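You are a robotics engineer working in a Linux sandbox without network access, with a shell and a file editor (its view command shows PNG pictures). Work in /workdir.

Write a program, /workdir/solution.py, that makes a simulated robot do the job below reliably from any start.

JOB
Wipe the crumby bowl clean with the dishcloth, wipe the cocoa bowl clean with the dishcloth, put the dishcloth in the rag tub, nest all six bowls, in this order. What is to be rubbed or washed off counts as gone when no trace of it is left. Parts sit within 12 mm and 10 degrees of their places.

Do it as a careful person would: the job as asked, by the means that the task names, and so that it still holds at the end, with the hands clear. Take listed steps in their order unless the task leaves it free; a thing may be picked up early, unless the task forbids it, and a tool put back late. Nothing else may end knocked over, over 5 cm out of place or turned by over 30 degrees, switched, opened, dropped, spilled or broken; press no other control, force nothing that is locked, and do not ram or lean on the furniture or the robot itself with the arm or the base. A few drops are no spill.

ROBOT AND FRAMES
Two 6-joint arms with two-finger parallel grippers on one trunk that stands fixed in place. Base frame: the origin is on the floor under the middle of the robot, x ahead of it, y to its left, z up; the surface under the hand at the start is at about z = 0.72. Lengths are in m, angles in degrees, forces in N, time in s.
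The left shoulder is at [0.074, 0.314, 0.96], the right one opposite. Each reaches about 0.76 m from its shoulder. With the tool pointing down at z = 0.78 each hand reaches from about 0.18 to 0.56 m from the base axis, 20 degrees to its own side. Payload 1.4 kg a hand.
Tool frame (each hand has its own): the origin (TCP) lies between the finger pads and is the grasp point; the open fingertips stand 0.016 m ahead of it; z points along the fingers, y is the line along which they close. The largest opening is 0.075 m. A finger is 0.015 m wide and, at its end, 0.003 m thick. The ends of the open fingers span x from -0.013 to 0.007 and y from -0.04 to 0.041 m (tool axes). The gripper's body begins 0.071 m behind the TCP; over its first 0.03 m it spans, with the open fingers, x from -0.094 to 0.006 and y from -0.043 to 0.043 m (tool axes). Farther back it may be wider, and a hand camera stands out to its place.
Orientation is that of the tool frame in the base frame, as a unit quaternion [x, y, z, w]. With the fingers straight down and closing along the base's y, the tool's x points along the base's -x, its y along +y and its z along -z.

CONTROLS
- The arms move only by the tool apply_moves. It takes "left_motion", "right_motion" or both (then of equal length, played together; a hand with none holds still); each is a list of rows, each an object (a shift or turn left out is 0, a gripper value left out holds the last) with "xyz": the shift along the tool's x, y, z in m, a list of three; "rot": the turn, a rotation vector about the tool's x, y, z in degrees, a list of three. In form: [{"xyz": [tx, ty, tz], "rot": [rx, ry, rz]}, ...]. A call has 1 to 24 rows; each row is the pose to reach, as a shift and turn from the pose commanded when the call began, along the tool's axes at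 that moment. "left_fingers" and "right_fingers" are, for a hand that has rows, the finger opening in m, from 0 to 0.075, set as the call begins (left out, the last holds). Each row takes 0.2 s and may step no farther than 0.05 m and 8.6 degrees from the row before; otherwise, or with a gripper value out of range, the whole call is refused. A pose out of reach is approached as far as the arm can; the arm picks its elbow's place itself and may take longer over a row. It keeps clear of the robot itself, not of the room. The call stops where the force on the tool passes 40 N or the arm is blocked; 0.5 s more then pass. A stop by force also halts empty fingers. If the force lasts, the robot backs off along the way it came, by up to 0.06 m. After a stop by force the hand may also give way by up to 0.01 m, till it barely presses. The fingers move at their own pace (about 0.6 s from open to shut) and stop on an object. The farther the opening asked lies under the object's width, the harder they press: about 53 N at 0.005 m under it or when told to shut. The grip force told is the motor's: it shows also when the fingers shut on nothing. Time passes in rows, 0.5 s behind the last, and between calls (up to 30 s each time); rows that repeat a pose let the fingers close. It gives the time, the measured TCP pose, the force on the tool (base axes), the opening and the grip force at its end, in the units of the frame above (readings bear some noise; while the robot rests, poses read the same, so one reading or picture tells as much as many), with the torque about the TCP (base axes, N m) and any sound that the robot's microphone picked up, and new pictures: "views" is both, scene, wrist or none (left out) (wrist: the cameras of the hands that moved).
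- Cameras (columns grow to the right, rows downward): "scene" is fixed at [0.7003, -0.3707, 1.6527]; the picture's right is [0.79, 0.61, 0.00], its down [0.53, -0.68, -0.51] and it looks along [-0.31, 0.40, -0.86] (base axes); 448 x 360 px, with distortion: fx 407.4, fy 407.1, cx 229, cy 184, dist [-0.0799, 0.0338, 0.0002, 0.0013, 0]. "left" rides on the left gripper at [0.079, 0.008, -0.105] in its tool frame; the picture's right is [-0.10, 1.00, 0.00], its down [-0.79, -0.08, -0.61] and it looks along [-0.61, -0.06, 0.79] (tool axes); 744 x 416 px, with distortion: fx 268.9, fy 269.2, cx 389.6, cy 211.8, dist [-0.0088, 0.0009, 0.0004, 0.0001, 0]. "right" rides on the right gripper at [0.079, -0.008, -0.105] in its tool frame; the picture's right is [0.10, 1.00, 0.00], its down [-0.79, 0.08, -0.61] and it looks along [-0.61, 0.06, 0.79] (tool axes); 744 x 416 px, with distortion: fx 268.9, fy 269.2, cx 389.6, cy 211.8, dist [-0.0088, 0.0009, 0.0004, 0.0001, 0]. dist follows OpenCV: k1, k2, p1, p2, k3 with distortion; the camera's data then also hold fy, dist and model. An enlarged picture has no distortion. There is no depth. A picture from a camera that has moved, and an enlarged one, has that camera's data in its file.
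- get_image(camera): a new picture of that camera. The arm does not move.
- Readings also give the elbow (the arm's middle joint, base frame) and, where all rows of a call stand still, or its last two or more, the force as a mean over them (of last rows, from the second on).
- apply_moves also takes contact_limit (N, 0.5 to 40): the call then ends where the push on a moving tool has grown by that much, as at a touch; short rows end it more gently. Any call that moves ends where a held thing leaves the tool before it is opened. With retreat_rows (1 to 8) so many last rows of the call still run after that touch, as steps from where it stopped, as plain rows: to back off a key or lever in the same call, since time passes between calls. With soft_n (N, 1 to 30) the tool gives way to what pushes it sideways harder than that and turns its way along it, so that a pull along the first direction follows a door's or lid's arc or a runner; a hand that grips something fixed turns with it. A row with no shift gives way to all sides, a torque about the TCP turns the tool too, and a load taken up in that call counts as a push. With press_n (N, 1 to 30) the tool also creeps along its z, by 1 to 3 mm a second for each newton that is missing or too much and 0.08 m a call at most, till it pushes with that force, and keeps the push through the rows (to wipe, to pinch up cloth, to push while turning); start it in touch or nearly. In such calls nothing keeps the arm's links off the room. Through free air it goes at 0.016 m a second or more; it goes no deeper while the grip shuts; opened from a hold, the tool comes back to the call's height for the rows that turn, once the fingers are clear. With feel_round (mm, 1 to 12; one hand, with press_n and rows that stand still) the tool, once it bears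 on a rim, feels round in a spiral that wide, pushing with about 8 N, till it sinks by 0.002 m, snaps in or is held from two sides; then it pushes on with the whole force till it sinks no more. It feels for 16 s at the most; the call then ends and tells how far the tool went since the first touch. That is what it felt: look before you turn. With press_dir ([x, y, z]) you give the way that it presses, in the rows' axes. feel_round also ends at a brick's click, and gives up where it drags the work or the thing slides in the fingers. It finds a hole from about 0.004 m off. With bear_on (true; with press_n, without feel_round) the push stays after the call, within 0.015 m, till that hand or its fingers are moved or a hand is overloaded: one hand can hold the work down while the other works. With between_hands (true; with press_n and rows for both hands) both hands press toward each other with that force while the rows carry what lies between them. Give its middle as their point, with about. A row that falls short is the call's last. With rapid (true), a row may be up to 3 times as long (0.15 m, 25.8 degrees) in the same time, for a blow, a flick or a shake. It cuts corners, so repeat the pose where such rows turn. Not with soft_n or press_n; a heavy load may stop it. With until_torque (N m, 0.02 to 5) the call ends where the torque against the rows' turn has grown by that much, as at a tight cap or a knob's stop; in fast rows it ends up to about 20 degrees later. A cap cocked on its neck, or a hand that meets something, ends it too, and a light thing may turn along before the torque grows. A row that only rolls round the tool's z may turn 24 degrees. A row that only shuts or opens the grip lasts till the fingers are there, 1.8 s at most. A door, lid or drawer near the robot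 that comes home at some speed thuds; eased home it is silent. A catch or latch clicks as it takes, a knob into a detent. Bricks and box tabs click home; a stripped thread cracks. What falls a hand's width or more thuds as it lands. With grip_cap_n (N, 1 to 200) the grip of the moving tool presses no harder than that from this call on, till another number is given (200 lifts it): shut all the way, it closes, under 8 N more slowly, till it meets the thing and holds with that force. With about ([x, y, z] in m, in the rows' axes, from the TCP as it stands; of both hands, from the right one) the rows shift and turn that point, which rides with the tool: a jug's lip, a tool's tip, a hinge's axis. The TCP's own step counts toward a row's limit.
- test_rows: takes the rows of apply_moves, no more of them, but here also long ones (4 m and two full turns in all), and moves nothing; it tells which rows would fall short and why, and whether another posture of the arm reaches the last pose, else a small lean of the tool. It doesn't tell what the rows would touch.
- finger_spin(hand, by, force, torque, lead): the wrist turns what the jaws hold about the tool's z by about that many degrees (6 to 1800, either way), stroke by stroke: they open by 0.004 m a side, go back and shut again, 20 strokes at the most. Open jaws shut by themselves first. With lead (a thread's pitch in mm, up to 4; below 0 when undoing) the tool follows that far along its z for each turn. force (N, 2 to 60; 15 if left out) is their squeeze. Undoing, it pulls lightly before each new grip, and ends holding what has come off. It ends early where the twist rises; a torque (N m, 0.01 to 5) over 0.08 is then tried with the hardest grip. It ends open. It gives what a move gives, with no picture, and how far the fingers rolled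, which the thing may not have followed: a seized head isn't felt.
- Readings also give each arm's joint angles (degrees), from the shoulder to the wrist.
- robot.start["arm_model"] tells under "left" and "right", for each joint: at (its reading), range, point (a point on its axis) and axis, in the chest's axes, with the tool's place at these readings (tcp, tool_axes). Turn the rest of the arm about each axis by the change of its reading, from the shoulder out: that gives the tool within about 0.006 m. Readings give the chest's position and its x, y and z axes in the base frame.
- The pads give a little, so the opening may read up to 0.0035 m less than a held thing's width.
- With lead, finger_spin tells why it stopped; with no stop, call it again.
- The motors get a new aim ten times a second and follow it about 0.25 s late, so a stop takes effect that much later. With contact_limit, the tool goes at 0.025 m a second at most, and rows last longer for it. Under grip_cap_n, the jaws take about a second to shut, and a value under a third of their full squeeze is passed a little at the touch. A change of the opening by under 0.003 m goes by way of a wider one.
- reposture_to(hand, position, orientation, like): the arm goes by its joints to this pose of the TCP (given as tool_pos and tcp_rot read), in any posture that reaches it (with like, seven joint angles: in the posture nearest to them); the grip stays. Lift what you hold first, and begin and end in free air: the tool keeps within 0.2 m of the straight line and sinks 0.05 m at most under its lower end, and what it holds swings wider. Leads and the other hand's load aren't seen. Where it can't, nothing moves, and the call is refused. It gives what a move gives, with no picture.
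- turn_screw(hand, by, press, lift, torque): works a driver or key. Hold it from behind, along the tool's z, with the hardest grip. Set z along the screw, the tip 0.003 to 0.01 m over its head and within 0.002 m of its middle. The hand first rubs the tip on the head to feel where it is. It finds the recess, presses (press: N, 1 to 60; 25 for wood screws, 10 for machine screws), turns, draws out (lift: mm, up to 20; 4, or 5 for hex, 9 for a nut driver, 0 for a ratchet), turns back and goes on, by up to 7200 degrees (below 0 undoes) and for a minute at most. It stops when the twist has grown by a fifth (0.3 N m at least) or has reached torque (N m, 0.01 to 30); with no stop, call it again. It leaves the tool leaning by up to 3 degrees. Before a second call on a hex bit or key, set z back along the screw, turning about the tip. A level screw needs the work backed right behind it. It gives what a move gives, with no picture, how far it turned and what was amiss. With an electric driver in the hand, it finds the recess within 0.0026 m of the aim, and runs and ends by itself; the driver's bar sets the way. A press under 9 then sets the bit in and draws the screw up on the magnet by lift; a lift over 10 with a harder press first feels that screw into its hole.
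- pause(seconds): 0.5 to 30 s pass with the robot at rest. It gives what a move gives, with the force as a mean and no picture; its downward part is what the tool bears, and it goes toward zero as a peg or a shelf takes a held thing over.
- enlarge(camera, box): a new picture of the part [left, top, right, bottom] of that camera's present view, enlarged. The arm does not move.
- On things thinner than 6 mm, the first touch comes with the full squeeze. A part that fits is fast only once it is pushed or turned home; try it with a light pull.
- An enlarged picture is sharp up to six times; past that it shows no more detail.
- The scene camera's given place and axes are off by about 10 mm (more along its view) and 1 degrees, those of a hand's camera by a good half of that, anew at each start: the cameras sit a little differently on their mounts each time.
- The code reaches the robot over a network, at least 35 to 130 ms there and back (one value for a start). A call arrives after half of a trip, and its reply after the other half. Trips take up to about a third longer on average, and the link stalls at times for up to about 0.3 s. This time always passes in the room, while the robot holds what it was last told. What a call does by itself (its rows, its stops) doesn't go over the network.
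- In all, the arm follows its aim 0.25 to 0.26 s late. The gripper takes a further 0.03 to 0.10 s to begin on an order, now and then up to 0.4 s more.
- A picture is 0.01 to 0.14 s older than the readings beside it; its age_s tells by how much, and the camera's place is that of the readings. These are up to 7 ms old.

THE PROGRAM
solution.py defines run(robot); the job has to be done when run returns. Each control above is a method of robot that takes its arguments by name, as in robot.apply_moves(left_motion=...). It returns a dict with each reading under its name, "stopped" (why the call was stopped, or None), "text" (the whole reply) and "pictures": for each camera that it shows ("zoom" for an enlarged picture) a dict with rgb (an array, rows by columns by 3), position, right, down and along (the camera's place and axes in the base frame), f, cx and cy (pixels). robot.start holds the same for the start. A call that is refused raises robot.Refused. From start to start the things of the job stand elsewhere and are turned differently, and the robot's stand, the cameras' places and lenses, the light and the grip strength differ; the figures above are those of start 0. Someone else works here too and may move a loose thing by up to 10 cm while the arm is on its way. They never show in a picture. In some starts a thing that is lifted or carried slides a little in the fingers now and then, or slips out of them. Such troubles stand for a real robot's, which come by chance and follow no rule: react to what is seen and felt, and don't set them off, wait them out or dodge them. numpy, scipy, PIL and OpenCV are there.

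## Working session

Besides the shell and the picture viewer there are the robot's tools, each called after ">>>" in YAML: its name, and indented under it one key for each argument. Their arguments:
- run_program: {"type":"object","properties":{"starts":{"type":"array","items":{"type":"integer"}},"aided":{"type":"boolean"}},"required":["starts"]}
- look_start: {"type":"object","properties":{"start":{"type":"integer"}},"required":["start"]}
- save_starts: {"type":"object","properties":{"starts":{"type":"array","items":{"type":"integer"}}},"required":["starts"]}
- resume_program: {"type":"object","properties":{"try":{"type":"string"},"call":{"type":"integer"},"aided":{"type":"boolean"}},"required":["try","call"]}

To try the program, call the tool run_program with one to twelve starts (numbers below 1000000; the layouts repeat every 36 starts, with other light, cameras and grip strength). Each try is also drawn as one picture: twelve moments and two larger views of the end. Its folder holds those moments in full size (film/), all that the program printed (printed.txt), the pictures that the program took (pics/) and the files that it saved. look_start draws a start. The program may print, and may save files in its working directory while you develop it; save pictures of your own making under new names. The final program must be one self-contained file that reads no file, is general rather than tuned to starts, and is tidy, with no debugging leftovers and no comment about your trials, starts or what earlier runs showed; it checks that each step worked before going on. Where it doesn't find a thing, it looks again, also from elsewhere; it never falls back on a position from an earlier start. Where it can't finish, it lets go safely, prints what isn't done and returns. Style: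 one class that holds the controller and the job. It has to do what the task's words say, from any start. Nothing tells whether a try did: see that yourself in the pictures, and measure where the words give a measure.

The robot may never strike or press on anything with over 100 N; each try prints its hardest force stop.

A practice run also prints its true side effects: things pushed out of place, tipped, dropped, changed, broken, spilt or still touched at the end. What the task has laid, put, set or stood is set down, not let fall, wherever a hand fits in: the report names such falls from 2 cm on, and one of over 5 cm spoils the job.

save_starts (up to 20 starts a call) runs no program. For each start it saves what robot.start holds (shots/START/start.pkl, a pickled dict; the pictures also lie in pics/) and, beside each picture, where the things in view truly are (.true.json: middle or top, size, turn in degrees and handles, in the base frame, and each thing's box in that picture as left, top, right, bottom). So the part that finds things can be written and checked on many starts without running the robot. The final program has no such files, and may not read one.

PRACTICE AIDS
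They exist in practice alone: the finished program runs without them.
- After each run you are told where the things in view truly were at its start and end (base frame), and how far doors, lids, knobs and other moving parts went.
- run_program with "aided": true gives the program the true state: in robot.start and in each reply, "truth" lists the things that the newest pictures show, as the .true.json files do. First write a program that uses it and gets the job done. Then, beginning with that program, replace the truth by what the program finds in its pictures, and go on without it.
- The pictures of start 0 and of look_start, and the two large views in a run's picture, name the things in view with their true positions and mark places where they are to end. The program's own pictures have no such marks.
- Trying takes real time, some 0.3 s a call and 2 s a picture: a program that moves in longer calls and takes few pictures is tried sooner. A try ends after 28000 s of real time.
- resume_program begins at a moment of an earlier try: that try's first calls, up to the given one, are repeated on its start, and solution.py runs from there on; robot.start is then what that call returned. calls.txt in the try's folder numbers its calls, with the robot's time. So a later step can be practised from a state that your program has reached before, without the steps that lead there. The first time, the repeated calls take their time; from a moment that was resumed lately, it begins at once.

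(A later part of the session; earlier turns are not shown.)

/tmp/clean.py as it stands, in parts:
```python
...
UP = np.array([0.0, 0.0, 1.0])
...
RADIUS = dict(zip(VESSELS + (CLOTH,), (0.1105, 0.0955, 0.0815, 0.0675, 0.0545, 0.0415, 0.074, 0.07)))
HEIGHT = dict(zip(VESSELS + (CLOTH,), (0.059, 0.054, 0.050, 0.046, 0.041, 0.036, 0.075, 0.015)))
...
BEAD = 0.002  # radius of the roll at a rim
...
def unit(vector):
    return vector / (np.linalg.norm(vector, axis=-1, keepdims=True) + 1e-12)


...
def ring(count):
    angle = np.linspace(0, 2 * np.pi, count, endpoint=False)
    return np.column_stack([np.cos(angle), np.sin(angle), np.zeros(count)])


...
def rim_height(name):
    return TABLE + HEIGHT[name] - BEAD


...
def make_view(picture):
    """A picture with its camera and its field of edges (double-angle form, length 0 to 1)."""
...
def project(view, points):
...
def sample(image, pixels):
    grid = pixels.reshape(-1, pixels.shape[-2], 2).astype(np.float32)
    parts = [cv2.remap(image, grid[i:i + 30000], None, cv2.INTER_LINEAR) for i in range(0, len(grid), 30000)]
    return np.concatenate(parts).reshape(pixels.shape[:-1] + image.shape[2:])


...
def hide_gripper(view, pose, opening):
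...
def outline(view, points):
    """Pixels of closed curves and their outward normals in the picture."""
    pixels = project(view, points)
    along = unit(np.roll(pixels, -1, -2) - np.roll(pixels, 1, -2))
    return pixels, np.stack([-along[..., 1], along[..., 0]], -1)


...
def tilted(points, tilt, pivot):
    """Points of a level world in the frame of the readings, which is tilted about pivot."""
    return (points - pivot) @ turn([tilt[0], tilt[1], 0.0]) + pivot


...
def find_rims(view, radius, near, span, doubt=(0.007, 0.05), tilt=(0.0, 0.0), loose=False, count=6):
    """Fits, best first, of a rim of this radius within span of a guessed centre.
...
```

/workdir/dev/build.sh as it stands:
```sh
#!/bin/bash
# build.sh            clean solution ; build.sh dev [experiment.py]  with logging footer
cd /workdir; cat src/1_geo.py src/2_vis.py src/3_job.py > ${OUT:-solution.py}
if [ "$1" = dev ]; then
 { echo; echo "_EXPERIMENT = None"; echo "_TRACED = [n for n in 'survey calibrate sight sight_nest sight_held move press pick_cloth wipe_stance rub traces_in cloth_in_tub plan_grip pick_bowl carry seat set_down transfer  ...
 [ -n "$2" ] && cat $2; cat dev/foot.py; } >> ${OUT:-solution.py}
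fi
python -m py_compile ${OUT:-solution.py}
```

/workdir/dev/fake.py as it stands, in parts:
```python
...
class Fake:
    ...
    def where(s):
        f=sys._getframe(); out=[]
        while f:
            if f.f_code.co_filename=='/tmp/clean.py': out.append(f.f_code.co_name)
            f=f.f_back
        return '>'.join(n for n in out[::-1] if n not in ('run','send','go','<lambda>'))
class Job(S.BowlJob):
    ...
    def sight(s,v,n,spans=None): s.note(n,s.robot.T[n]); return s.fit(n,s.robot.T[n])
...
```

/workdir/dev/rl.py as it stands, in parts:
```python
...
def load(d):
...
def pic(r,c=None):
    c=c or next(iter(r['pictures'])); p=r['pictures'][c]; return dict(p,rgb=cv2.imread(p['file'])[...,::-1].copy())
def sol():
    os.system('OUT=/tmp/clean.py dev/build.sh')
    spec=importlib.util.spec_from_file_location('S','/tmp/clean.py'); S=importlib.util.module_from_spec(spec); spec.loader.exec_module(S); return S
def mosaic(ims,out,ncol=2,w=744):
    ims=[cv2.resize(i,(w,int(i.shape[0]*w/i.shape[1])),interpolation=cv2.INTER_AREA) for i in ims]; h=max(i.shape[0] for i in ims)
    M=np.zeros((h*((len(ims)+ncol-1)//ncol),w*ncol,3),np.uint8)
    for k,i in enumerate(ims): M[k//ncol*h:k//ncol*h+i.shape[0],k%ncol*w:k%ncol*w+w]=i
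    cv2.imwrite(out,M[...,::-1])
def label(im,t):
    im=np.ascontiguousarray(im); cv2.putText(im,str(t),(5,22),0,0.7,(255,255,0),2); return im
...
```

View /workdir/dev/a.png

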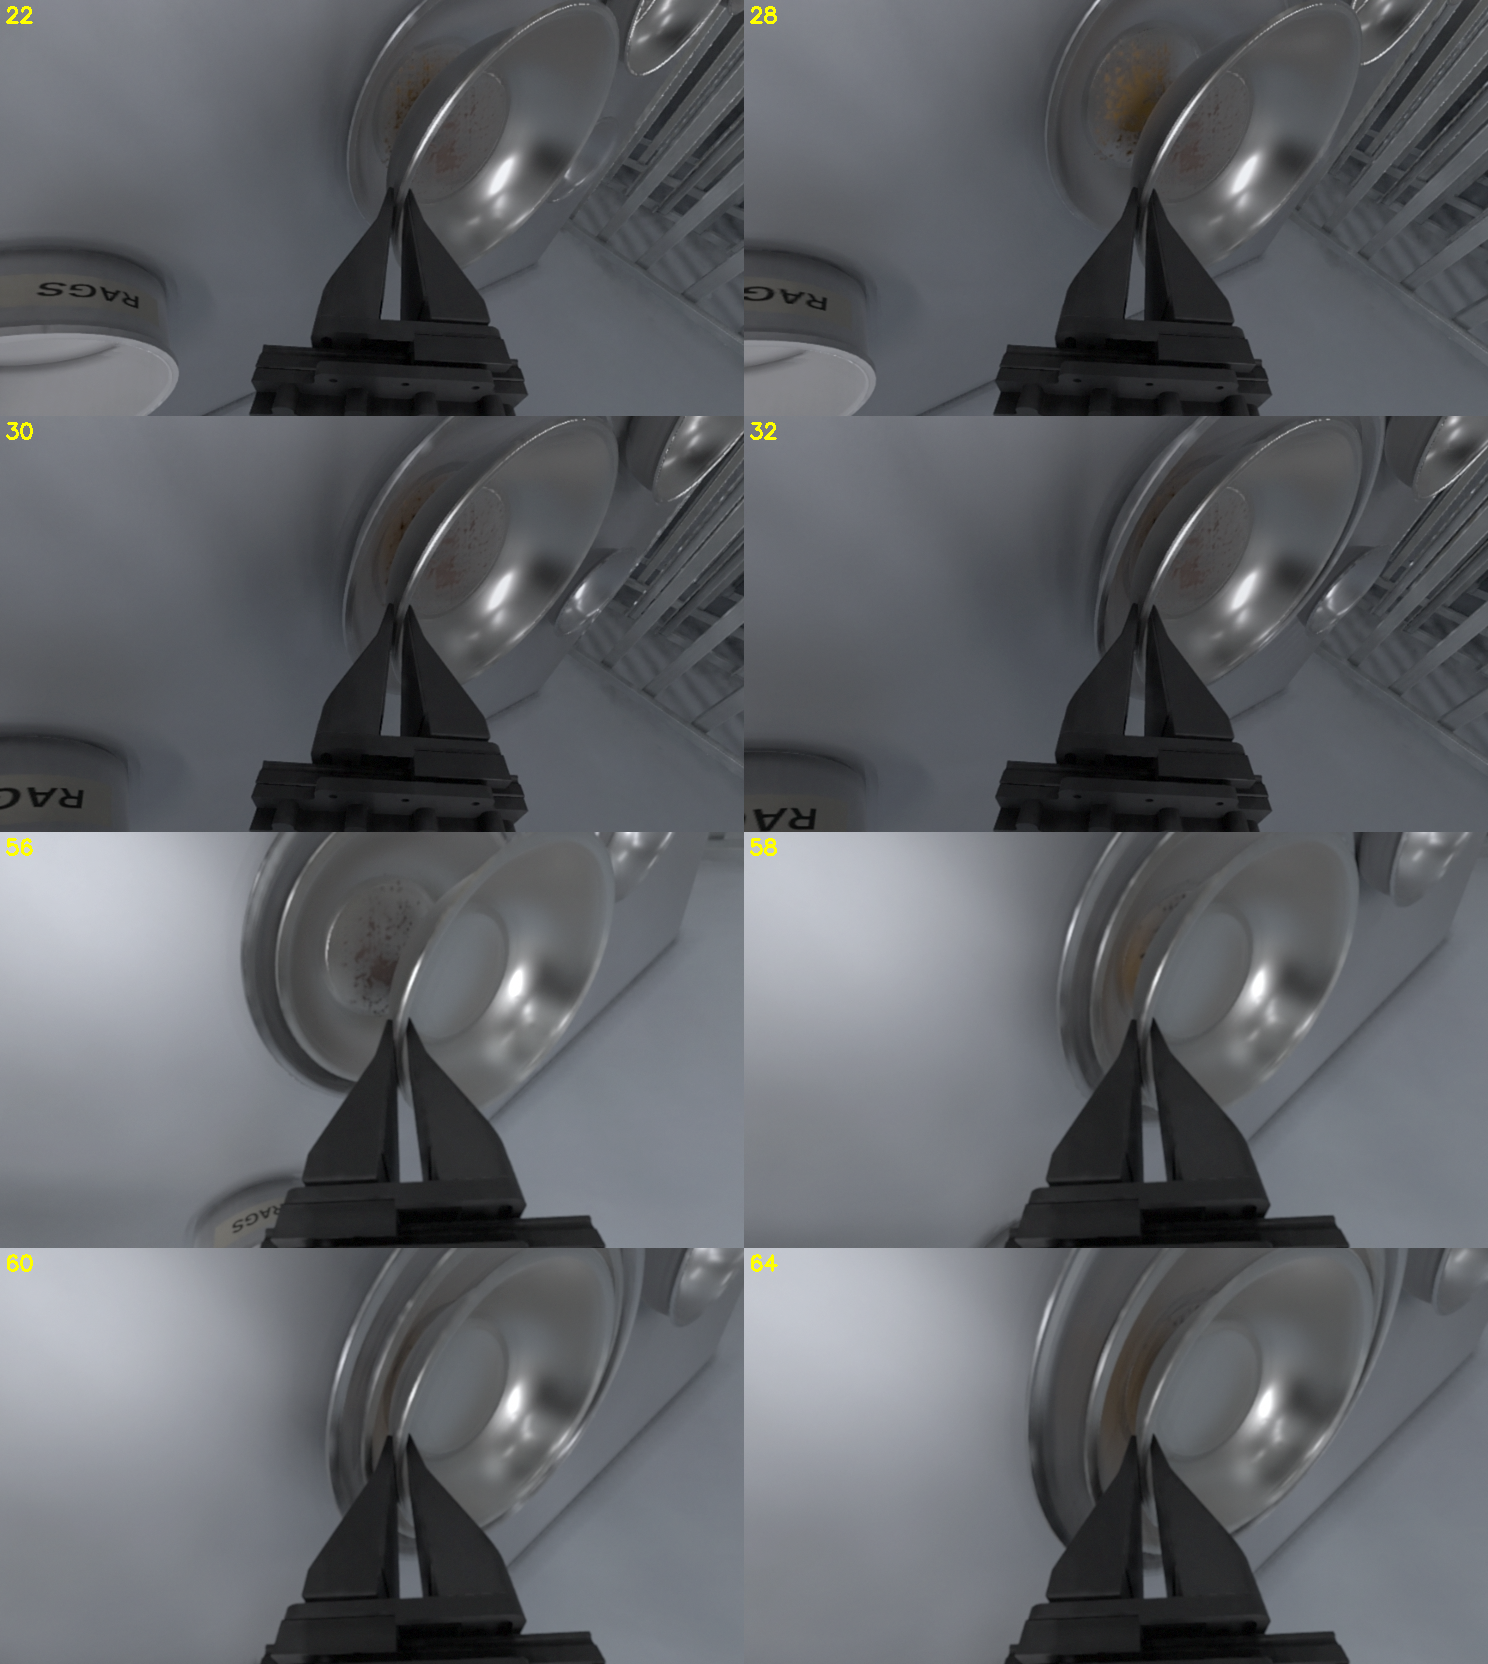

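```bash
cd /workdir && python dev/rl.py 008_start0 2 44 72 102 134 165 145; grep -v " move " runs/008_start17/dbg.txt | cut -c1-150 | head -40
```

```text
5-5 t5 calibrate left -> None [75.864, 12.445, -95.59]
10-10 t15 calibrate right -> None [74.191, -1.89, -100.445]
0-10 t15 survey -> True lar[-5, 4] coc[-15, -18] dis[-9, -8] cru[-5, -1] rag[-4, 7] sma[6, 21] med[-5, -12] tin[-15, -1]
10-10 t15 plan_grip cocoa bowl -> (right, 4.974, -1, 0.524) 
12-12 t23 sight cocoa bowl -> fit[278.7, -257.4, 775.5] tilt[-1.7, -1.4] s0.88 v0.89 err[-3.3, 2.6, 3.5]
14-14 t25 sight cocoa bowl -> fit[275.6, -254.3, 774.0] tilt[-1.8, -0.7] s0.91 v0.70 err[-6.4, 5.7, 2.0]
16-16 t27 sight cocoa bowl -> fit[279.5, -254.2, 772.5] tilt[-1.8, -2.2] s0.83 v0.72 err[-2.5, 5.8, 0.5]
20-20 t30 sight_held right 0.020 -> True c[-2.9, 84.2, 51.7] flare 30.9 pitch -4.1 w0.0052
10-20 t30 pick_bowl cocoa bowl -> right 
20-21 t34 carry right -> True 
22-22 t34 sight_held right 0.012 -> True c[-7.1, 74.0, 43.3] flare 30.0 pitch -7.0 w0.0052
22-22 t34 sight_nest -> None 
24-24 t36 sight_held right 0.012 -> True c[-7.8, 78.5, 47.2] flare 30.7 pitch -6.5 w0.0052
24-24 t36 sight_nest -> fit[408.3, -60.4, 777.5] tilt[0.4, -0.4] s0.58 v0.40 
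21-24 t36 seat right -> False 
24-25 t39 carry right -> True 
26-26 t39 sight_held right 0.012 -> True c[-7.5, 79.4, 47.7] flare 30.6 pitch -6.1 w0.0052
26-26 t39 sight_nest -> None 
28-28 t41 sight_held right 0.012 -> True c[-7.5, 79.0, 47.5] flare 31.3 pitch -6.2 w0.0052
28-28 t41 sight_nest -> fit[410.4, -58.0, 777.3] tilt[1.2, -0.9] s0.68 v0.43 
25-28 t41 seat right -> False 
28-29 t44 carry right -> True 
30-30 t44 sight_held right 0.012 -> True c[-7.3, 78.7, 47.3] flare 31.0 pitch -6.1 w0.0052
30-30 t44 sight_nest -> None 
32-32 t46 sight_held right 0.012 -> True c[-8.3, 79.8, 49.0] flare 30.4 pitch -5.7 w0.0052
32-32 t46 sight_nest -> fit[409.6, -57.3, 777.6] tilt[1.6, -0.7] s0.67 v0.45 
29-32 t46 seat right -> False 
32-33 t49 carry right -> True 
34-34 t49 sight_held right 0.012 -> True c[-7.3, 79.1, 48.7] flare 31.0 pitch -6.1 w0.0052
34-34 t49 sight_nest -> None 
36-36 t52 sight_held right 0.012 -> True c[-7.1, 78.9, 47.9] flare 31.1 pitch -6.5 w0.0052
36-36 t52 sight_nest -> fit[410.1, -58.7, 777.2] tilt[1.2, -0.9] s0.63 v0.42 
33-36 t52 seat right -> False 
36-37 t56 carry right -> True 
37-41 t62 set_down right -> None TRUE 
36-41 t62 put_aside right -> None 
10-41 t62 transfer cocoa bowl -> False 
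41-41 t62 plan_grip cocoa bowl -> (right, 4.974, -1, 0.524) 
43-43 t64 sight cocoa bowl -> fit[282.8, -245.0, 776.9] tilt[-0.3, -0.6] s0.87 v0.71 err[-7.2, 10.0, 4.9]
45-45 t66 sight cocoa bowl -> fit[284.6, -246.4, 774.2] tilt[-1.0, -1.1] s0.92 v0.73 err[-5.4, 8.6, 2.2]
```

View /workdir/dev/a.png

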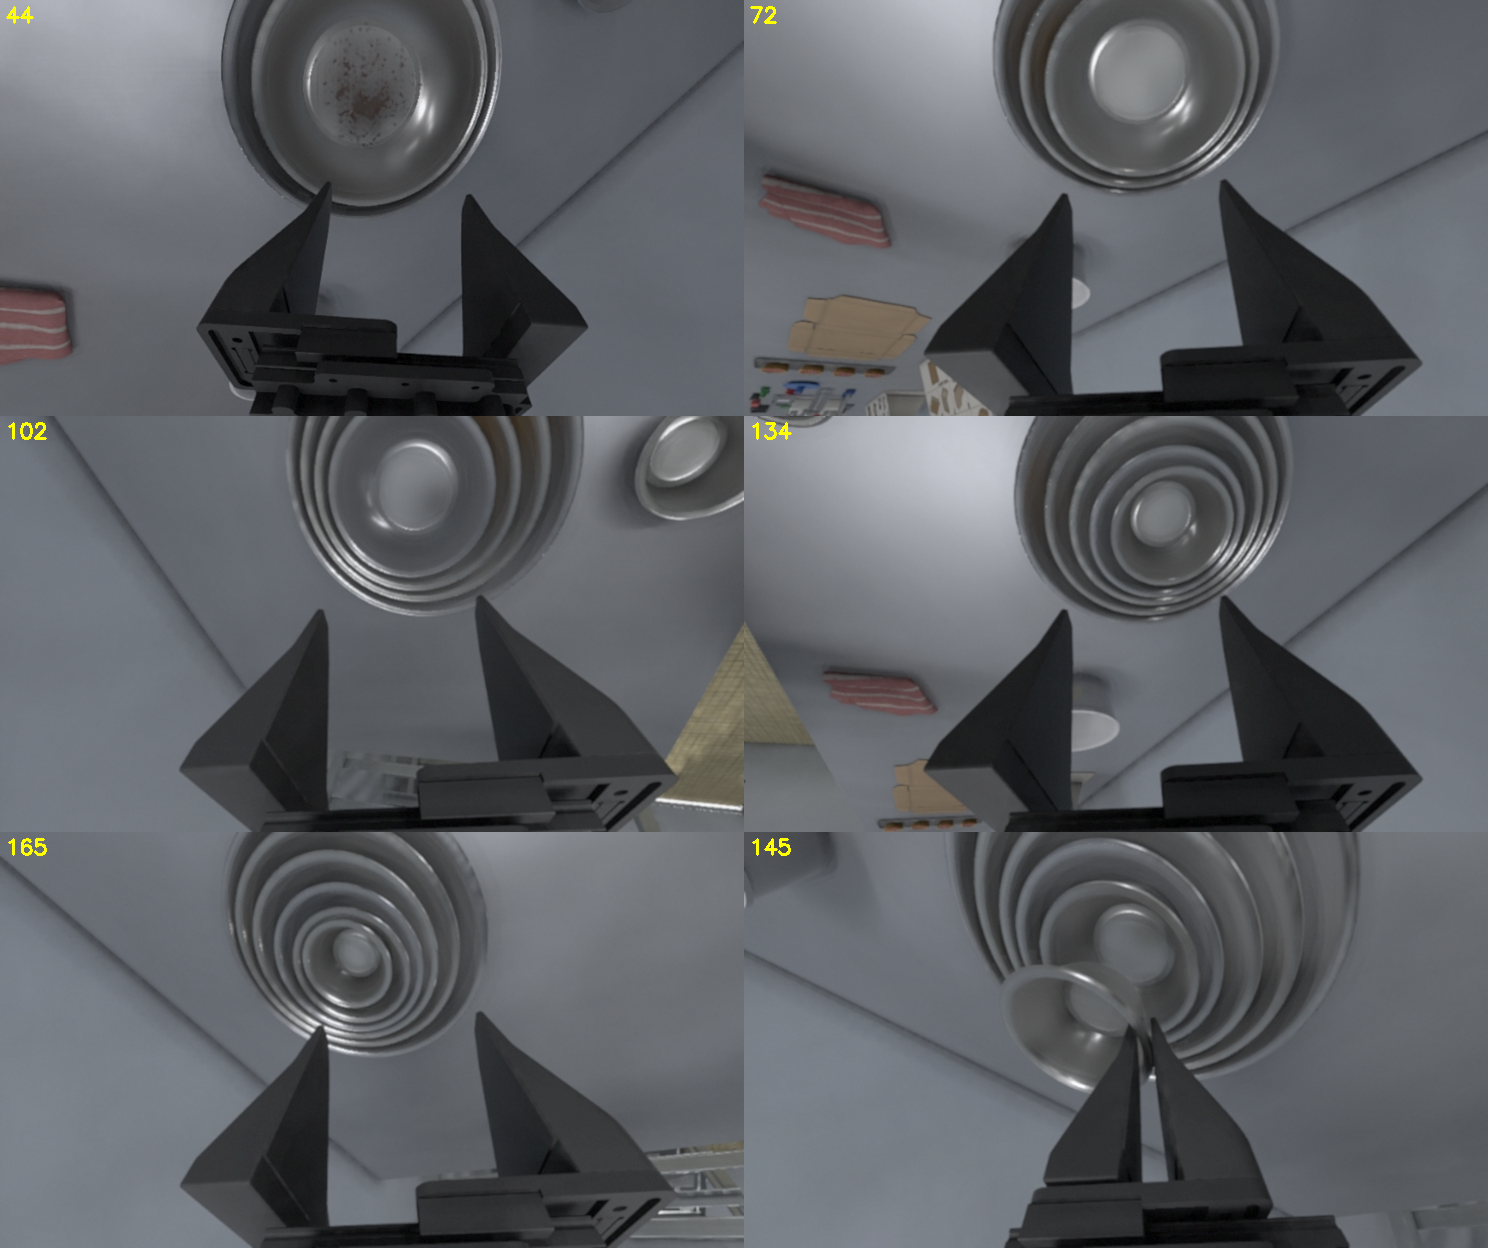

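```bash
cd /workdir && export OMP_NUM_THREADS=1 && python - <<'E'
import sys; sys.path.insert(0,'dev')
from rl import *
S=sol(); L=load('008_start0')
p=pic(L[165][2]); v=S.make_view(p); print(v.eye)
o=S.find_rims(v,S.RADIUS[S.CRUMBY],np.array([.588,.154,S.rim_height(S.CRUMBY)]),.03)[0]; print(o.centre,o.tilt,o.score)
K=3; im=cv2.resize((255*(p['rgb']/255)**0.75).astype(np.uint8),None,fx=K,fy=K,interpolation=cv2.INTER_CUBIC)
for d,(n,off) in enumerate(zip(S.BOWLS,[(0,0),(6,-1),(10,2),(11,8),(12,13),(13,8)])):
    c=o.centre+np.r_[np.array(off)/1000,S.HEIGHT[n]-S.HEIGHT[S.CRUMBY]+.002*d]
    for q in S.project(v,S.tilted(c+S.ring(60)*(S.RADIUS[n]-.002),o.tilt,v.pivot)): cv2.circle(im,tuple(((q+.5)*K).astype(int).tolist()),2,(255,0,0),-1)
cv2.imwrite('dev/a.png',im[:750,600:1600,::-1])
E
tail -12 runs/008_start0/dbg.txt | cut -c1-250
```

```text
[0.4762 0.1148 0.9993]
[0.61602958 0.16734911 0.76651444] [ 0.02118563 -0.03559824] 0.8285708275340812
160-161 t211 move left -> True err[-11.1, -0.0, -2.1] z0.7581 w0.008 
161-162 t212 move left -> True err[10.9, -4.6, -6.1] z0.752 w0.0164 
163 !! stopped in row 6 (left hand): the held thing left the tool; the commanded pose is now the measured one
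162-163 t214 move left -> False err[20.3, -7.7, -67.7] z0.7599 w0.0156 
155-163 t214 set_down left -> None TRUE [6, -1, -1]t0 [10, -5, -1]t0 [16, -3, -1]t0 [21, -7, -1]t0 [25, -15, 4]t1
144-163 t214 seat left -> True 
134-163 t214 transfer tiny prep bowl -> True 
163-164 t216 move left -> True err[-3.8, -0.5, -10.0] z0.9019 w0.0747 
165-165 t216 sight_nest -> fit[597.8, 161.0, 778.7] tilt[0.7, -1.7] s0.87 v0.73 coc[6.0, 0.8]s0.94 lar[9.4, -2.2]s0.94 med[15.7, 5.4]s0.96 sma[18.0, 16.9]s0.96 tin[21.2, 8.8]s0.83
163-165 t216 check_nest left ->  TRUE [6, -1, -1]t0 [10, 2, -1]t0 [11, 8, -1]t0 [12, 13, -1]t0 [13, 8, -1]t0
165-166 t220 move left -> True err[0.1, 0.5, 2.4] z0.9824 w0.0747 
cpu 50
```

View /workdir/dev/a.png

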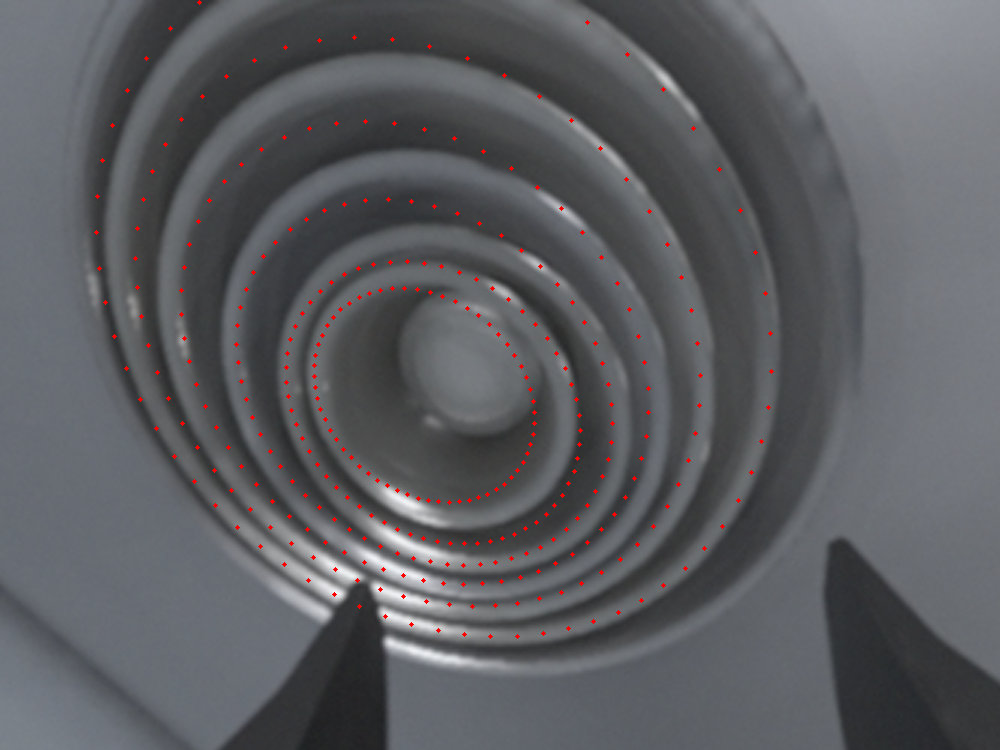

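```bash
cd /workdir && export OMP_NUM_THREADS=1 && python - <<'E'
import sys; sys.path.insert(0,'dev')
from rl import *
S=sol(); L=load('008_start0')
A=np.array([[-.10,1,0],[-.79,-.08,-.61],[-.61,-.06,.79]])
ims=[]
for n,offs,c0 in ((165,[(0,0),(6,-1),(10,2),(11,8),(12,13),(13,8)],[.598,.161]),(72,[(0,0),(3,-1),(6,2)],[.4817,.1616])):
  p=pic(L[n][2]); v=S.make_view(p); R=v.axes.T@A; v.pivot=v.eye-R@[.079,.008,-.105]; v.eye=v.pivot+R@[.075,.0024,-.094]
  o=S.find_rims(v,S.RADIUS[S.CRUMBY],np.array([*c0,S.rim_height(S.CRUMBY)]),.006)[0]; print(o.centre,o.tilt,o.score)
  K=3; im=cv2.resize((255*(p['rgb']/255)**0.75).astype(np.uint8),None,fx=K,fy=K,interpolation=cv2.INTER_CUBIC)
  for d,(n,off) in enumerate(zip(S.BOWLS,offs)):
    c=o.centre+np.r_[np.array(off)/1000,S.HEIGHT[n]-S.HEIGHT[S.CRUMBY]+.002*d]
    for q in S.project(v,S.tilted(c+S.ring(60)*(S.RADIUS[n]-.002),o.tilt,v.pivot)): cv2.circle(im,tuple(((q+.5)*K).astype(int).tolist()),2,(255,0,0),-1)
  ims.append(im[:750,650:1650])
mosaic(ims,'dev/a.png',2,800)
E
```

```text
[0.60184391 0.16709893 0.77334092] [ 0.00568454 -0.02682166] 0.8317032717006764
[0.48059082 0.16108791 0.77164537] [0.01743638 0.00646955] 0.9724118370283144
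```

View /workdir/dev/a.png

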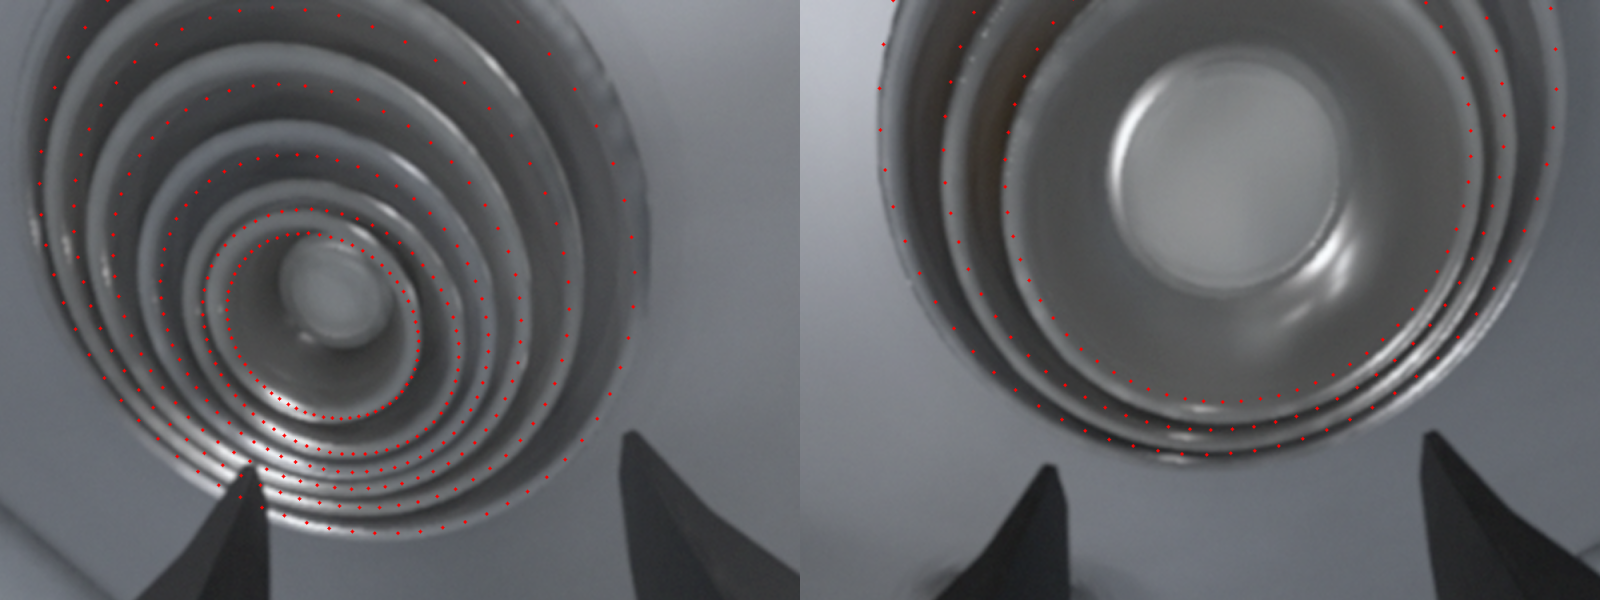

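```bash
cd /workdir && export OMP_NUM_THREADS=1 && cat > dev/unwrap.py <<'E'
import sys,re; sys.path.insert(0,'dev')
from rl import *
S=sol()
A={'left':np.array([[-.10,1,0],[-.79,-.08,-.61],[-.61,-.06,.79]]),'right':np.array([[.10,1,0],[-.79,.08,-.61],[-.61,.06,.79]])}
def views(run):
    L=load(run); M={}
    for line in open(f'runs/{run}/dbg.txt'):
        m=re.match(r'\S+ \S+ calibrate (\w+) -> None (.*)',line)
        if m: M[m[1]]=np.array(eval(m[2]))/1000
        m=re.match(r'(\d+)-\S+ \S+ sight (.*?) -> fit(\[.*?\]) tilt(\[.*?\]).*err(.*)',line)
        if m:
            r=L[int(m[1])][2]; h=next(iter(r['pictures'])); v=S.make_view(pic(r)); u,_,w=np.linalg.svd(v.axes.T@A[h]); R=u@w
            v.pivot=v.eye-R@[.079,.008*(1 if h=='left' else -1),-.105]; v.eye=v.pivot+R@M[h]; v.R=R
            yield int(m[1]),v,m[2],np.array(eval(m[3]))/1000,np.radians(eval(m[4])),np.array(eval(m[5]))
def strip(v,rim):
    px,nm=S.outline(v,rim); ac=S.unit(np.cross(np.roll(rim,-1,0)-np.roll(rim,1,0),rim-v.eye))
    b=np.abs(((S.project(v,rim+.001*ac)-px)*nm).sum(1))
    off=np.linspace(12,-12,73)
    im=S.sample(v.rgb,px[None]+(off[:,None]*b)[...,None]*nm[None]).astype(float)
    lo,hi=np.percentile(im[im>0],[3,95]); im=(255*np.clip((im-lo*.7)/(hi-lo*.7),0,1)).astype(np.uint8)
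    im[30,::8]=(255,0,0); im[42,::8]=(0,255,0); im[-1]=255
    return im
if __name__=='__main__':
    ims=[]
    for run in ('008_start0','008_start2','008_start10','008_start17'):
        for k,(n,v,name,c,t,e) in enumerate(views(run)):
            if k in (0,2,3,5,10,13): ims.append(label(strip(v,S.tilted(c+S.ring(740)*(S.RADIUS[name]-.002),t,v.pivot)),f'{n}{name[:3]}'))
    mosaic(ims,'dev/a.png',2,740)
E
python dev/unwrap.py
```

```text
(no output)
```

View /workdir/dev/a.png

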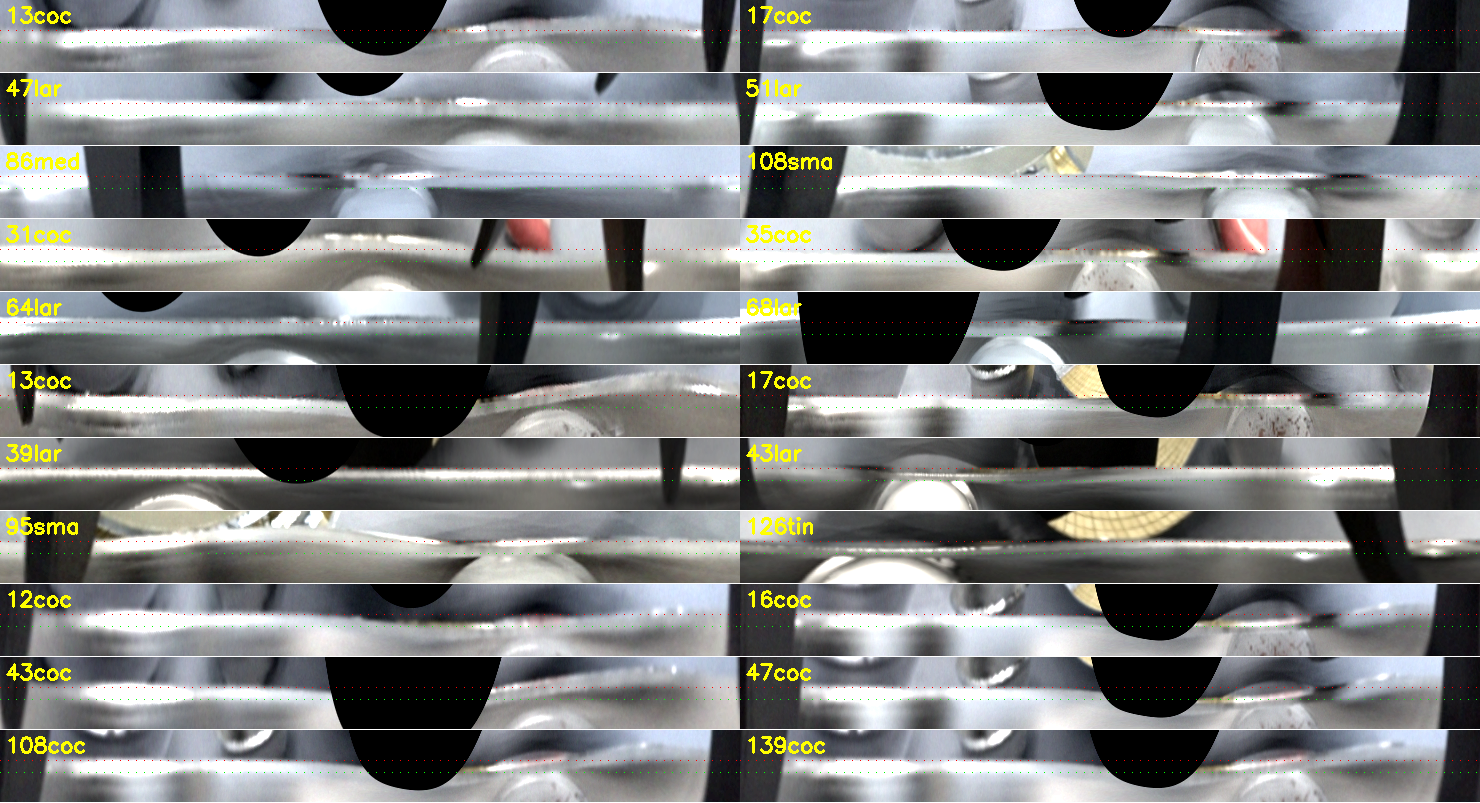

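```bash
cd /workdir && export OMP_NUM_THREADS=1 && cat > dev/ref.py <<'E'
import sys,time; sys.path.insert(0,'dev')
from unwrap import *
from types import SimpleNamespace
globals().update({k:getattr(S,k) for k in 'ring tilted outline project unit sample turn BEAD UP'.split()})
P=dict(chroma=1.0,outer=0.5,pw=1.0)
def slopes(view):
    c=np.log(view.rgb.astype(np.float32)+12)
    ch=np.dstack([c.mean(2),(c[...,2]-c[...,0])*P['chroma']])
    fine=cv2.GaussianBlur(ch,(0,0),0.8)-cv2.GaussianBlur(ch,(0,0),2.2)
    g=np.dstack([cv2.Scharr(fine,-1,1,0),cv2.Scharr(fine,-1,0,1)])/32
    view.slopes=g
def polish(view,radius,start,prior,spread,pivot,reach=0.008,dbg=False):
    state=np.array(start,float); N=120
    circle=ring(3*N)*(radius-BEAD); rng=np.random.default_rng(0)
    def points(values): return tilted(values[:3]+circle,values[3:],values[:3] if pivot is None else pivot)
    for span,blurs in ((reach,(2.0,1.2,0.7)),(0.002,(0.6,0.35,0.25))):
        rim=points(state); pixels,normals=outline(view,rim)
        across=unit(np.cross(np.roll(rim,-1,0)-np.roll(rim,1,0),rim-view.eye))
        scale=np.abs(((project(view,rim+0.001*across)-pixels)*normals).sum(1)).clip(0.3,10)  # px per mm
        mm=np.arange(-16,16.1,0.25)
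        at=pixels[:,None]+(mm*scale[:,None])[...,None]*normals[:,None]
        g=sample(view.slopes,at); g=g[...,:2]*normals[:,None,:1]+g[...,2:]*normals[:,None,1:]
        seen=(sample(view.clear,at)>0).reshape(N,3,-1).all(1)
        power=(g.reshape(N,3,-1,2).mean(1)**2).sum(-1)*seen
        local=cv2.blur(power,(49,3))
        e=power/(power+P['pw']*2*local+0.004**2)
        outside=np.roll(cv2.dilate(e,np.ones((1,11))),-13,1)
        out=unit(circle[1::3]); sight=unit(view.eye-rim[1::3]); facing=0.45*sight[:,2]-0.89*(sight*out).sum(1)
        inner=np.clip(0.55-2*facing,0.1,0.7)[:,None]
        match=(1-inner)*np.roll(e*(1-P['outer']*outside),-8,1)+inner*np.roll(e,8,1)
        visible=seen[:,56:73].all(1)
        base=np.average(match[:,24:105],weights=seen[:,24:105]+1e-6,axis=1)[:,None]
        match=np.where(np.roll(seen,-8,1),match,base).astype(np.float32)
        J=np.stack([((project(view,points(state+1e-4*axis))-pixels)*normals).sum(1)/1e-4/scale for axis in np.eye(5)],1)[1::3]
        W=J[visible]
        shape=np.linalg.cholesky(np.linalg.inv(W.T@W/max(len(W),1)+np.diag((500*span/spread)**2)))
        best=np.zeros((1,5)); width=span*1000/4
        for blur,keep in zip(blurs,(40,15,8)):
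            trials=np.vstack([best,(best[:,None]+rng.normal(size=(len(best),3000//len(best),5))@shape.T*width).reshape(-1,5)])
            soft=cv2.GaussianBlur(match,(0,0),blur*4*0.7,sigmaY=0.01)
            idx=np.clip(np.rint(trials@J.T*4)+64,12,116).astype(int)
            sc=soft[np.arange(N),idx].sum(1)/N-0.003*(((state+trials-prior)/spread)**2).sum(1)
            best=trials[np.argsort(-sc)[:keep]]; width=blur*0.35
        state=state+(best[0] if span>0.002 else best.mean(0))
    rim=points(state)
    return SimpleNamespace(centre=state[:3],tilt=state[3:],rim=rim,sharp=sc.max(),seen=visible.mean())
if __name__=='__main__':
    ims=[]; E=[]
    for run in ('008_start0','008_start2','008_start10','008_start17'):
        for k,(n,v,name,c,t,e) in enumerate(views(run)):
            if run.endswith('17') and k>13: break
            slopes(v); t0=time.time()
            S.hide_gripper(v,(v.pivot,v.R),0.038)
            f=polish(v,S.RADIUS[name],np.r_[c,t],np.r_[c[:2],S.rim_height(name),0,0],np.array([.2,.2,.007,.05,.05]),v.pivot)
            print(run[9:],n,name[:3],e,np.round(e+(f.centre-c)*1000,1),np.round(np.degrees(t),1),np.round(np.degrees(f.tilt),1),f'{f.sharp:.2f}')
            if k in (0,2,3,5,10,13): ims.append(label(strip(v,S.tilted(f.centre+S.ring(740)*(S.RADIUS[name]-.002),f.tilt,v.pivot)),f'{n}{name[:3]}'))
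    mosaic(ims,'dev/a.png',2,740); print(time.time()-t0)
E
python dev/ref.py
```

```text
0 13 coc [-0.9  7.8  0.2] [ 0.1 -4.7  0.6] [-1.  3.] [-2.6  1.7] 0.34
0 15 coc [2.5 2.3 1.6] [0.6 1.9 2.1] [-1.8  1.1] [-1.6  1.3] 0.41
0 17 coc [1.7 3.  1.2] [0.2 2.8 1.7] [-2.1  0.8] [-1.8  1. ] 0.36
0 47 lar [1.1 0.3 1.7] [-1.7 -0.7  3.3] [-1.1 -1. ] [-1.  -0.4] 0.45
0 49 lar [-1.4  0.6  0.7] [-3.5 -2.4  0.8] [-1.  -0.2] [-1.5  0.3] 0.32
0 51 lar [-1.5  1.9  0.2] [-1.6  1.1  0. ] [-1.  -0.5] [-1.2 -0.8] 0.33
0 74 med [ 5.  -0.9 -3.4] [ 3.3 -1.7  2.7] [ 0.3 -0.8] [-0.3 -1.8] 0.38
0 79 med [  1.5  -1.1 -10.9] [ -0.9  -3.9 -13.8] [-1.6 -0.3] [-1.2 -0.3] 0.32
0 82 med [11.5 -4.5 -1.4] [15.9 -4.  -8.2] [-2.8 -2.9] [-1.6 -3.5] 0.36
0 84 med [ 5.5 -0.3 -3.8] [10.5  4.6 -6.7] [-0.7 -1.9] [ 2.3 -3.8] 0.32
0 86 med [ 4.7  2.3 -4.1] [ 2.7  1.6 -2.5] [ 0.3 -1.2] [ 1.2 -3.2] 0.28
0 104 sma [-8.7 11.2  3.2] [-9.2 10.5 -6. ] [3.2 3.8] [1.8 2.3] 0.36
0 106 sma [-0.8  0.3 -1.3] [-0.7 -3.   1.7] [0.3 2.1] [-0.1 -1.2] 0.36
0 108 sma [ 1.3 -1.7  0.2] [ 1.2 -2.9  0.7] [-0.2 -0.9] [-0.1 -1.9] 0.37
0 136 tin [-4.3 -6.1 -4.1] [-0.6 -3.6  3.2] [-2.8  2.7] [-2.1 -1.1] 0.45
0 138 tin [ 2.1 -0.8 -2.6] [-1.   0.  -1.4] [-0.3 -1.1] [0.1 0.9] 0.40
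0 140 tin [ 1.5 -0.9 -0.8] [ 0.5 -0.8 -1.5] [-0.8 -0.9] [ 0.4 -0.4] 0.41
2 31 coc [ 6.7 -8.6  4.3] [ 0.  -7.7 -1.5] [1.4 0.9] [1.5 3.5] 0.34
2 33 coc [ 5.9 -4.3 -1.4] [ 0.3 -5.8  2.1] [1.1 2.5] [2.2 2.5] 0.32
2 35 coc [-2.1 -4.1  2.8] [-4.2 -2.3  0.5] [1.6 3.3] [2.2 4.1] 0.29
2 64 lar [ -0.  -16.5   9.8] [ -2.4 -17.2  15.3] [0.8 4.4] [-0.9  4.4] 0.41
2 66 lar [ -0.1 -20.2   6.9] [ -1.9 -18.1  11.9] [2.5 3.9] [0.1 4.7] 0.31
2 68 lar [ -0.6 -17.   11. ] [ -1.8 -15.2  13.5] [1.8 3.3] [-0.2  4.6] 0.29
10 13 coc [-11.1   2.1  -3.9] [-8.7  3.4 -0.4] [2.  0.2] [ 3.3 -0.1] 0.34
10 15 coc [-3.  -0.3 -2.3] [-1.8 -1.  -1.7] [ 2.6 -2. ] [ 2.8 -2.3] 0.41
10 17 coc [-2.9 -0.  -2.7] [-4.1 -4.  -4.6] [ 2.4 -1.8] [ 1.6 -1.4] 0.33
10 39 lar [-0.6 -1.6  2.4] [-1.1 -1.6  3.1] [ 0.7 -1. ] [ 0.5 -0.8] 0.46
10 41 lar [-1.8 -0.7  1.7] [-2.2 -0.3  2.3] [ 0.7 -0.5] [ 0.8 -0.4] 0.44
10 43 lar [-1.8 -2.3  1. ] [-2.  -2.   1.9] [ 0.8 -0.6] [ 0.7 -0.6] 0.42
10 71 med [ 3.  -2.  -3.6] [-0.6 -1.2 -4.6] [ 0.5 -1.4] [ 0.9 -0.1] 0.38
10 73 med [ 1.9 -2.7 -3.9] [ 1.4 -3.  -3.1] [ 0.5 -0.9] [ 0.7 -0.7] 0.33
10 75 med [ 1.4 -3.  -2.6] [ 0.9 -3.5 -1.7] [ 0.7 -1.4] [ 1.2 -1. ] 0.31
10 93 sma [-8.5  9.3 -6.7] [-5.  15.9 -3.3] [0.8 1.7] [ 4.8 -0.2] 0.36
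10 95 sma [-0.7  3.2 -1.6] [1.2 0.7 1.8] [1.4 2.5] [ 1.5 -2.6] 0.33
10 97 sma [ 0.8  0.5 -0.6] [ 0.2 -0.9  1.9] [ 0.9 -1.9] [ 1.5 -1.9] 0.34
10 124 tin [-0.9  1.4  0.4] [-1.1  0.   0.1] [ 0.6 -1.1] [ 0.1 -1.1] 0.52
10 126 tin [0.3 2.8 0.1] [0.8 3.8 2.4] [ 1.2 -0.9] [ 0.2 -1.3] 0.37
10 128 tin [-1.2  0.2 -0.7] [-1.1  1.8  0.6] [ 0.8 -0.6] [ 0.7 -1.5] 0.39
17 12 coc [-3.3  2.6  3.5] [-0.8 -2.4  1.1] [-1.7 -1.4] [-2.9 -2.1] 0.38
17 14 coc [-6.4  5.7  2. ] [-0.5  2.8  2.9] [-1.8 -0.7] [-1.6 -2.3] 0.34
17 16 coc [-2.5  5.8  0.5] [-0.9  3.   2.8] [-1.8 -2.2] [-1.3 -2.2] 0.32
17 43 coc [-7.2 10.   4.9] [0.5 4.3 5.5] [-0.3 -0.6] [-0.7 -2.6] 0.30
17 45 coc [-5.4  8.6  2.2] [-1.2  2.9  2.6] [-1.  -1.1] [-1.4 -2.2] 0.35
17 47 coc [-4.2  5.8  0.5] [-1.1  3.3  2.6] [-1.8 -1.6] [-1.2 -2.3] 0.33
17 75 coc [-6.5  8.6  5.4] [-2.9  1.   4.4] [-0.1 -0.9] [-1.3 -1.8] 0.31
17 77 coc [-7.5  6.4  2.3] [-1.6  2.4  2.6] [-1.1 -0.4] [-1.4 -2.3] 0.34
17 79 coc [-3.3  6.2 -0.1] [-2.   3.   2.1] [-1.8 -2. ] [-1.2 -2.2] 0.34
17 106 coc [-8.1  9.7  5.3] [-0.1  4.3  4.2] [-0.1 -0.4] [-0.9 -2.6] 0.32
17 108 coc [-6.2  7.5  2. ] [-1.7  2.6  2.1] [-1. -1.] [-1.5 -2.4] 0.35
17 110 coc [-3.5  6.9 -0.5] [-1.5  3.2  1.9] [-1.8 -2.2] [-1.3 -2.4] 0.32
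17 137 coc [-7.   8.8  5.1] [0.9 3.8 5.5] [-0.2 -0.5] [-0.8 -2.5] 0.32
17 139 coc [-5.3  7.4  2.1] [-0.9  2.2  2.6] [-1.1 -1. ] [-1.5 -2.3] 0.35
0.20517301559448242
```

View /workdir/dev/a.png

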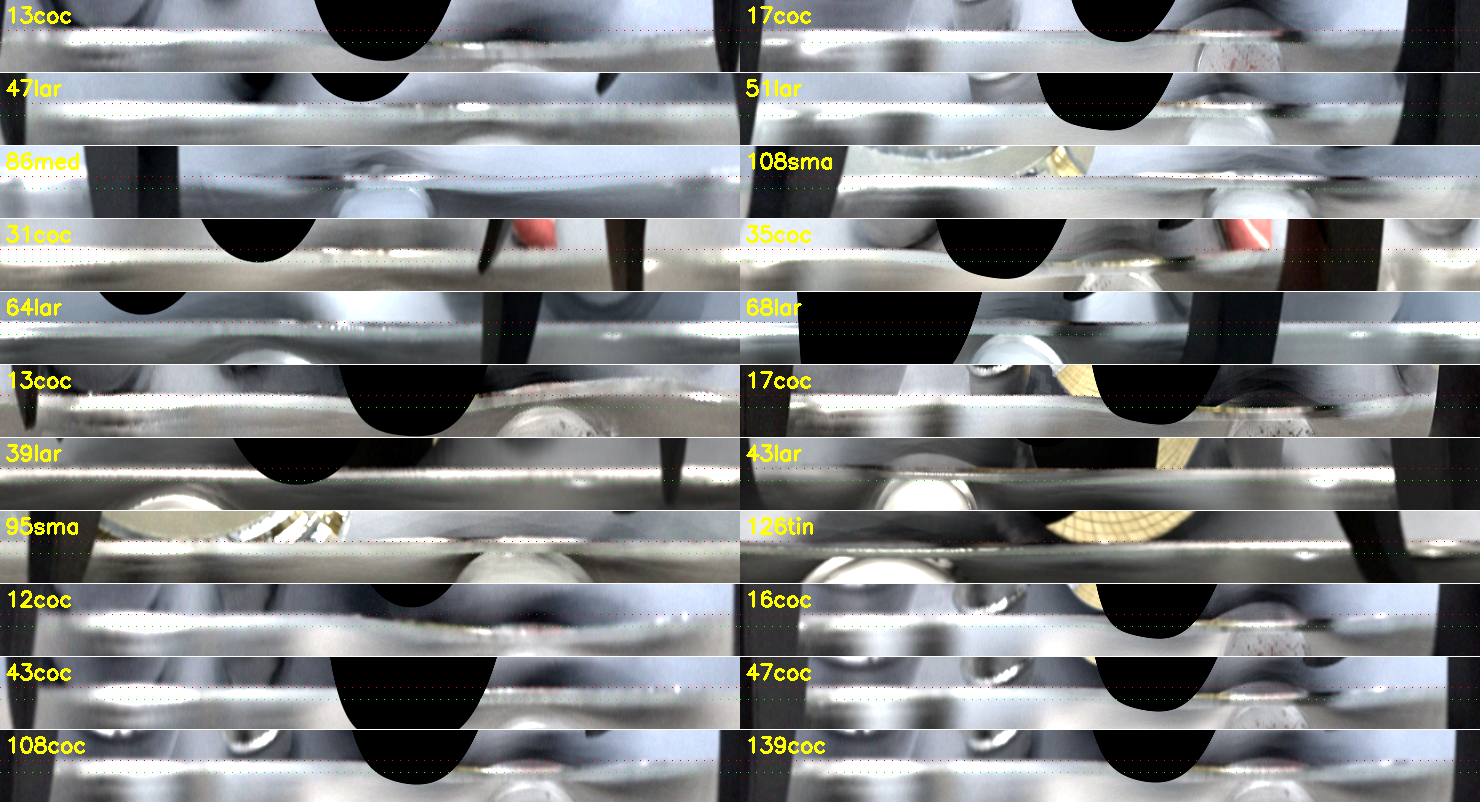

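```bash
cd /workdir && export OMP_NUM_THREADS=1 && cat > /tmp/t.py <<'E'
import sys; sys.path.insert(0,'dev')
from ref import *
ims=[]
for run,ns in (('008_start0',(13,84)),('008_start2',(35,)),('008_start10',(13,17)),('008_start17',(12,))):
    for n,v,name,c,t,e in views(run):
        if n in ns:
            slopes(v); S.hide_gripper(v,(v.pivot,v.R),0.038)
            f=polish(v,S.RADIUS[name],np.r_[c,t],np.r_[c[:2],S.rim_height(name),0,0],np.array([.2,.2,.007,.05,.05]),v.pivot)
            im=cv2.resize((255*(v.rgb/np.percentile(v.rgb,98)).clip(0,1)).astype(np.uint8),None,fx=2,fy=2,interpolation=cv2.INTER_CUBIC)
            px=S.project(v,f.rim[::6])
            for q in px: cv2.circle(im,tuple(((q+.5)*2).astype(int).tolist()),1,(255,0,0),-1)
            x=int(np.clip(px[:,0].mean()*2-370,0,744)); ims.append(label(im[:560,x:x+744],n))
mosaic(ims,'dev/a.png',2,744)
E
python /tmp/t.py
```

```text
(no output)
```

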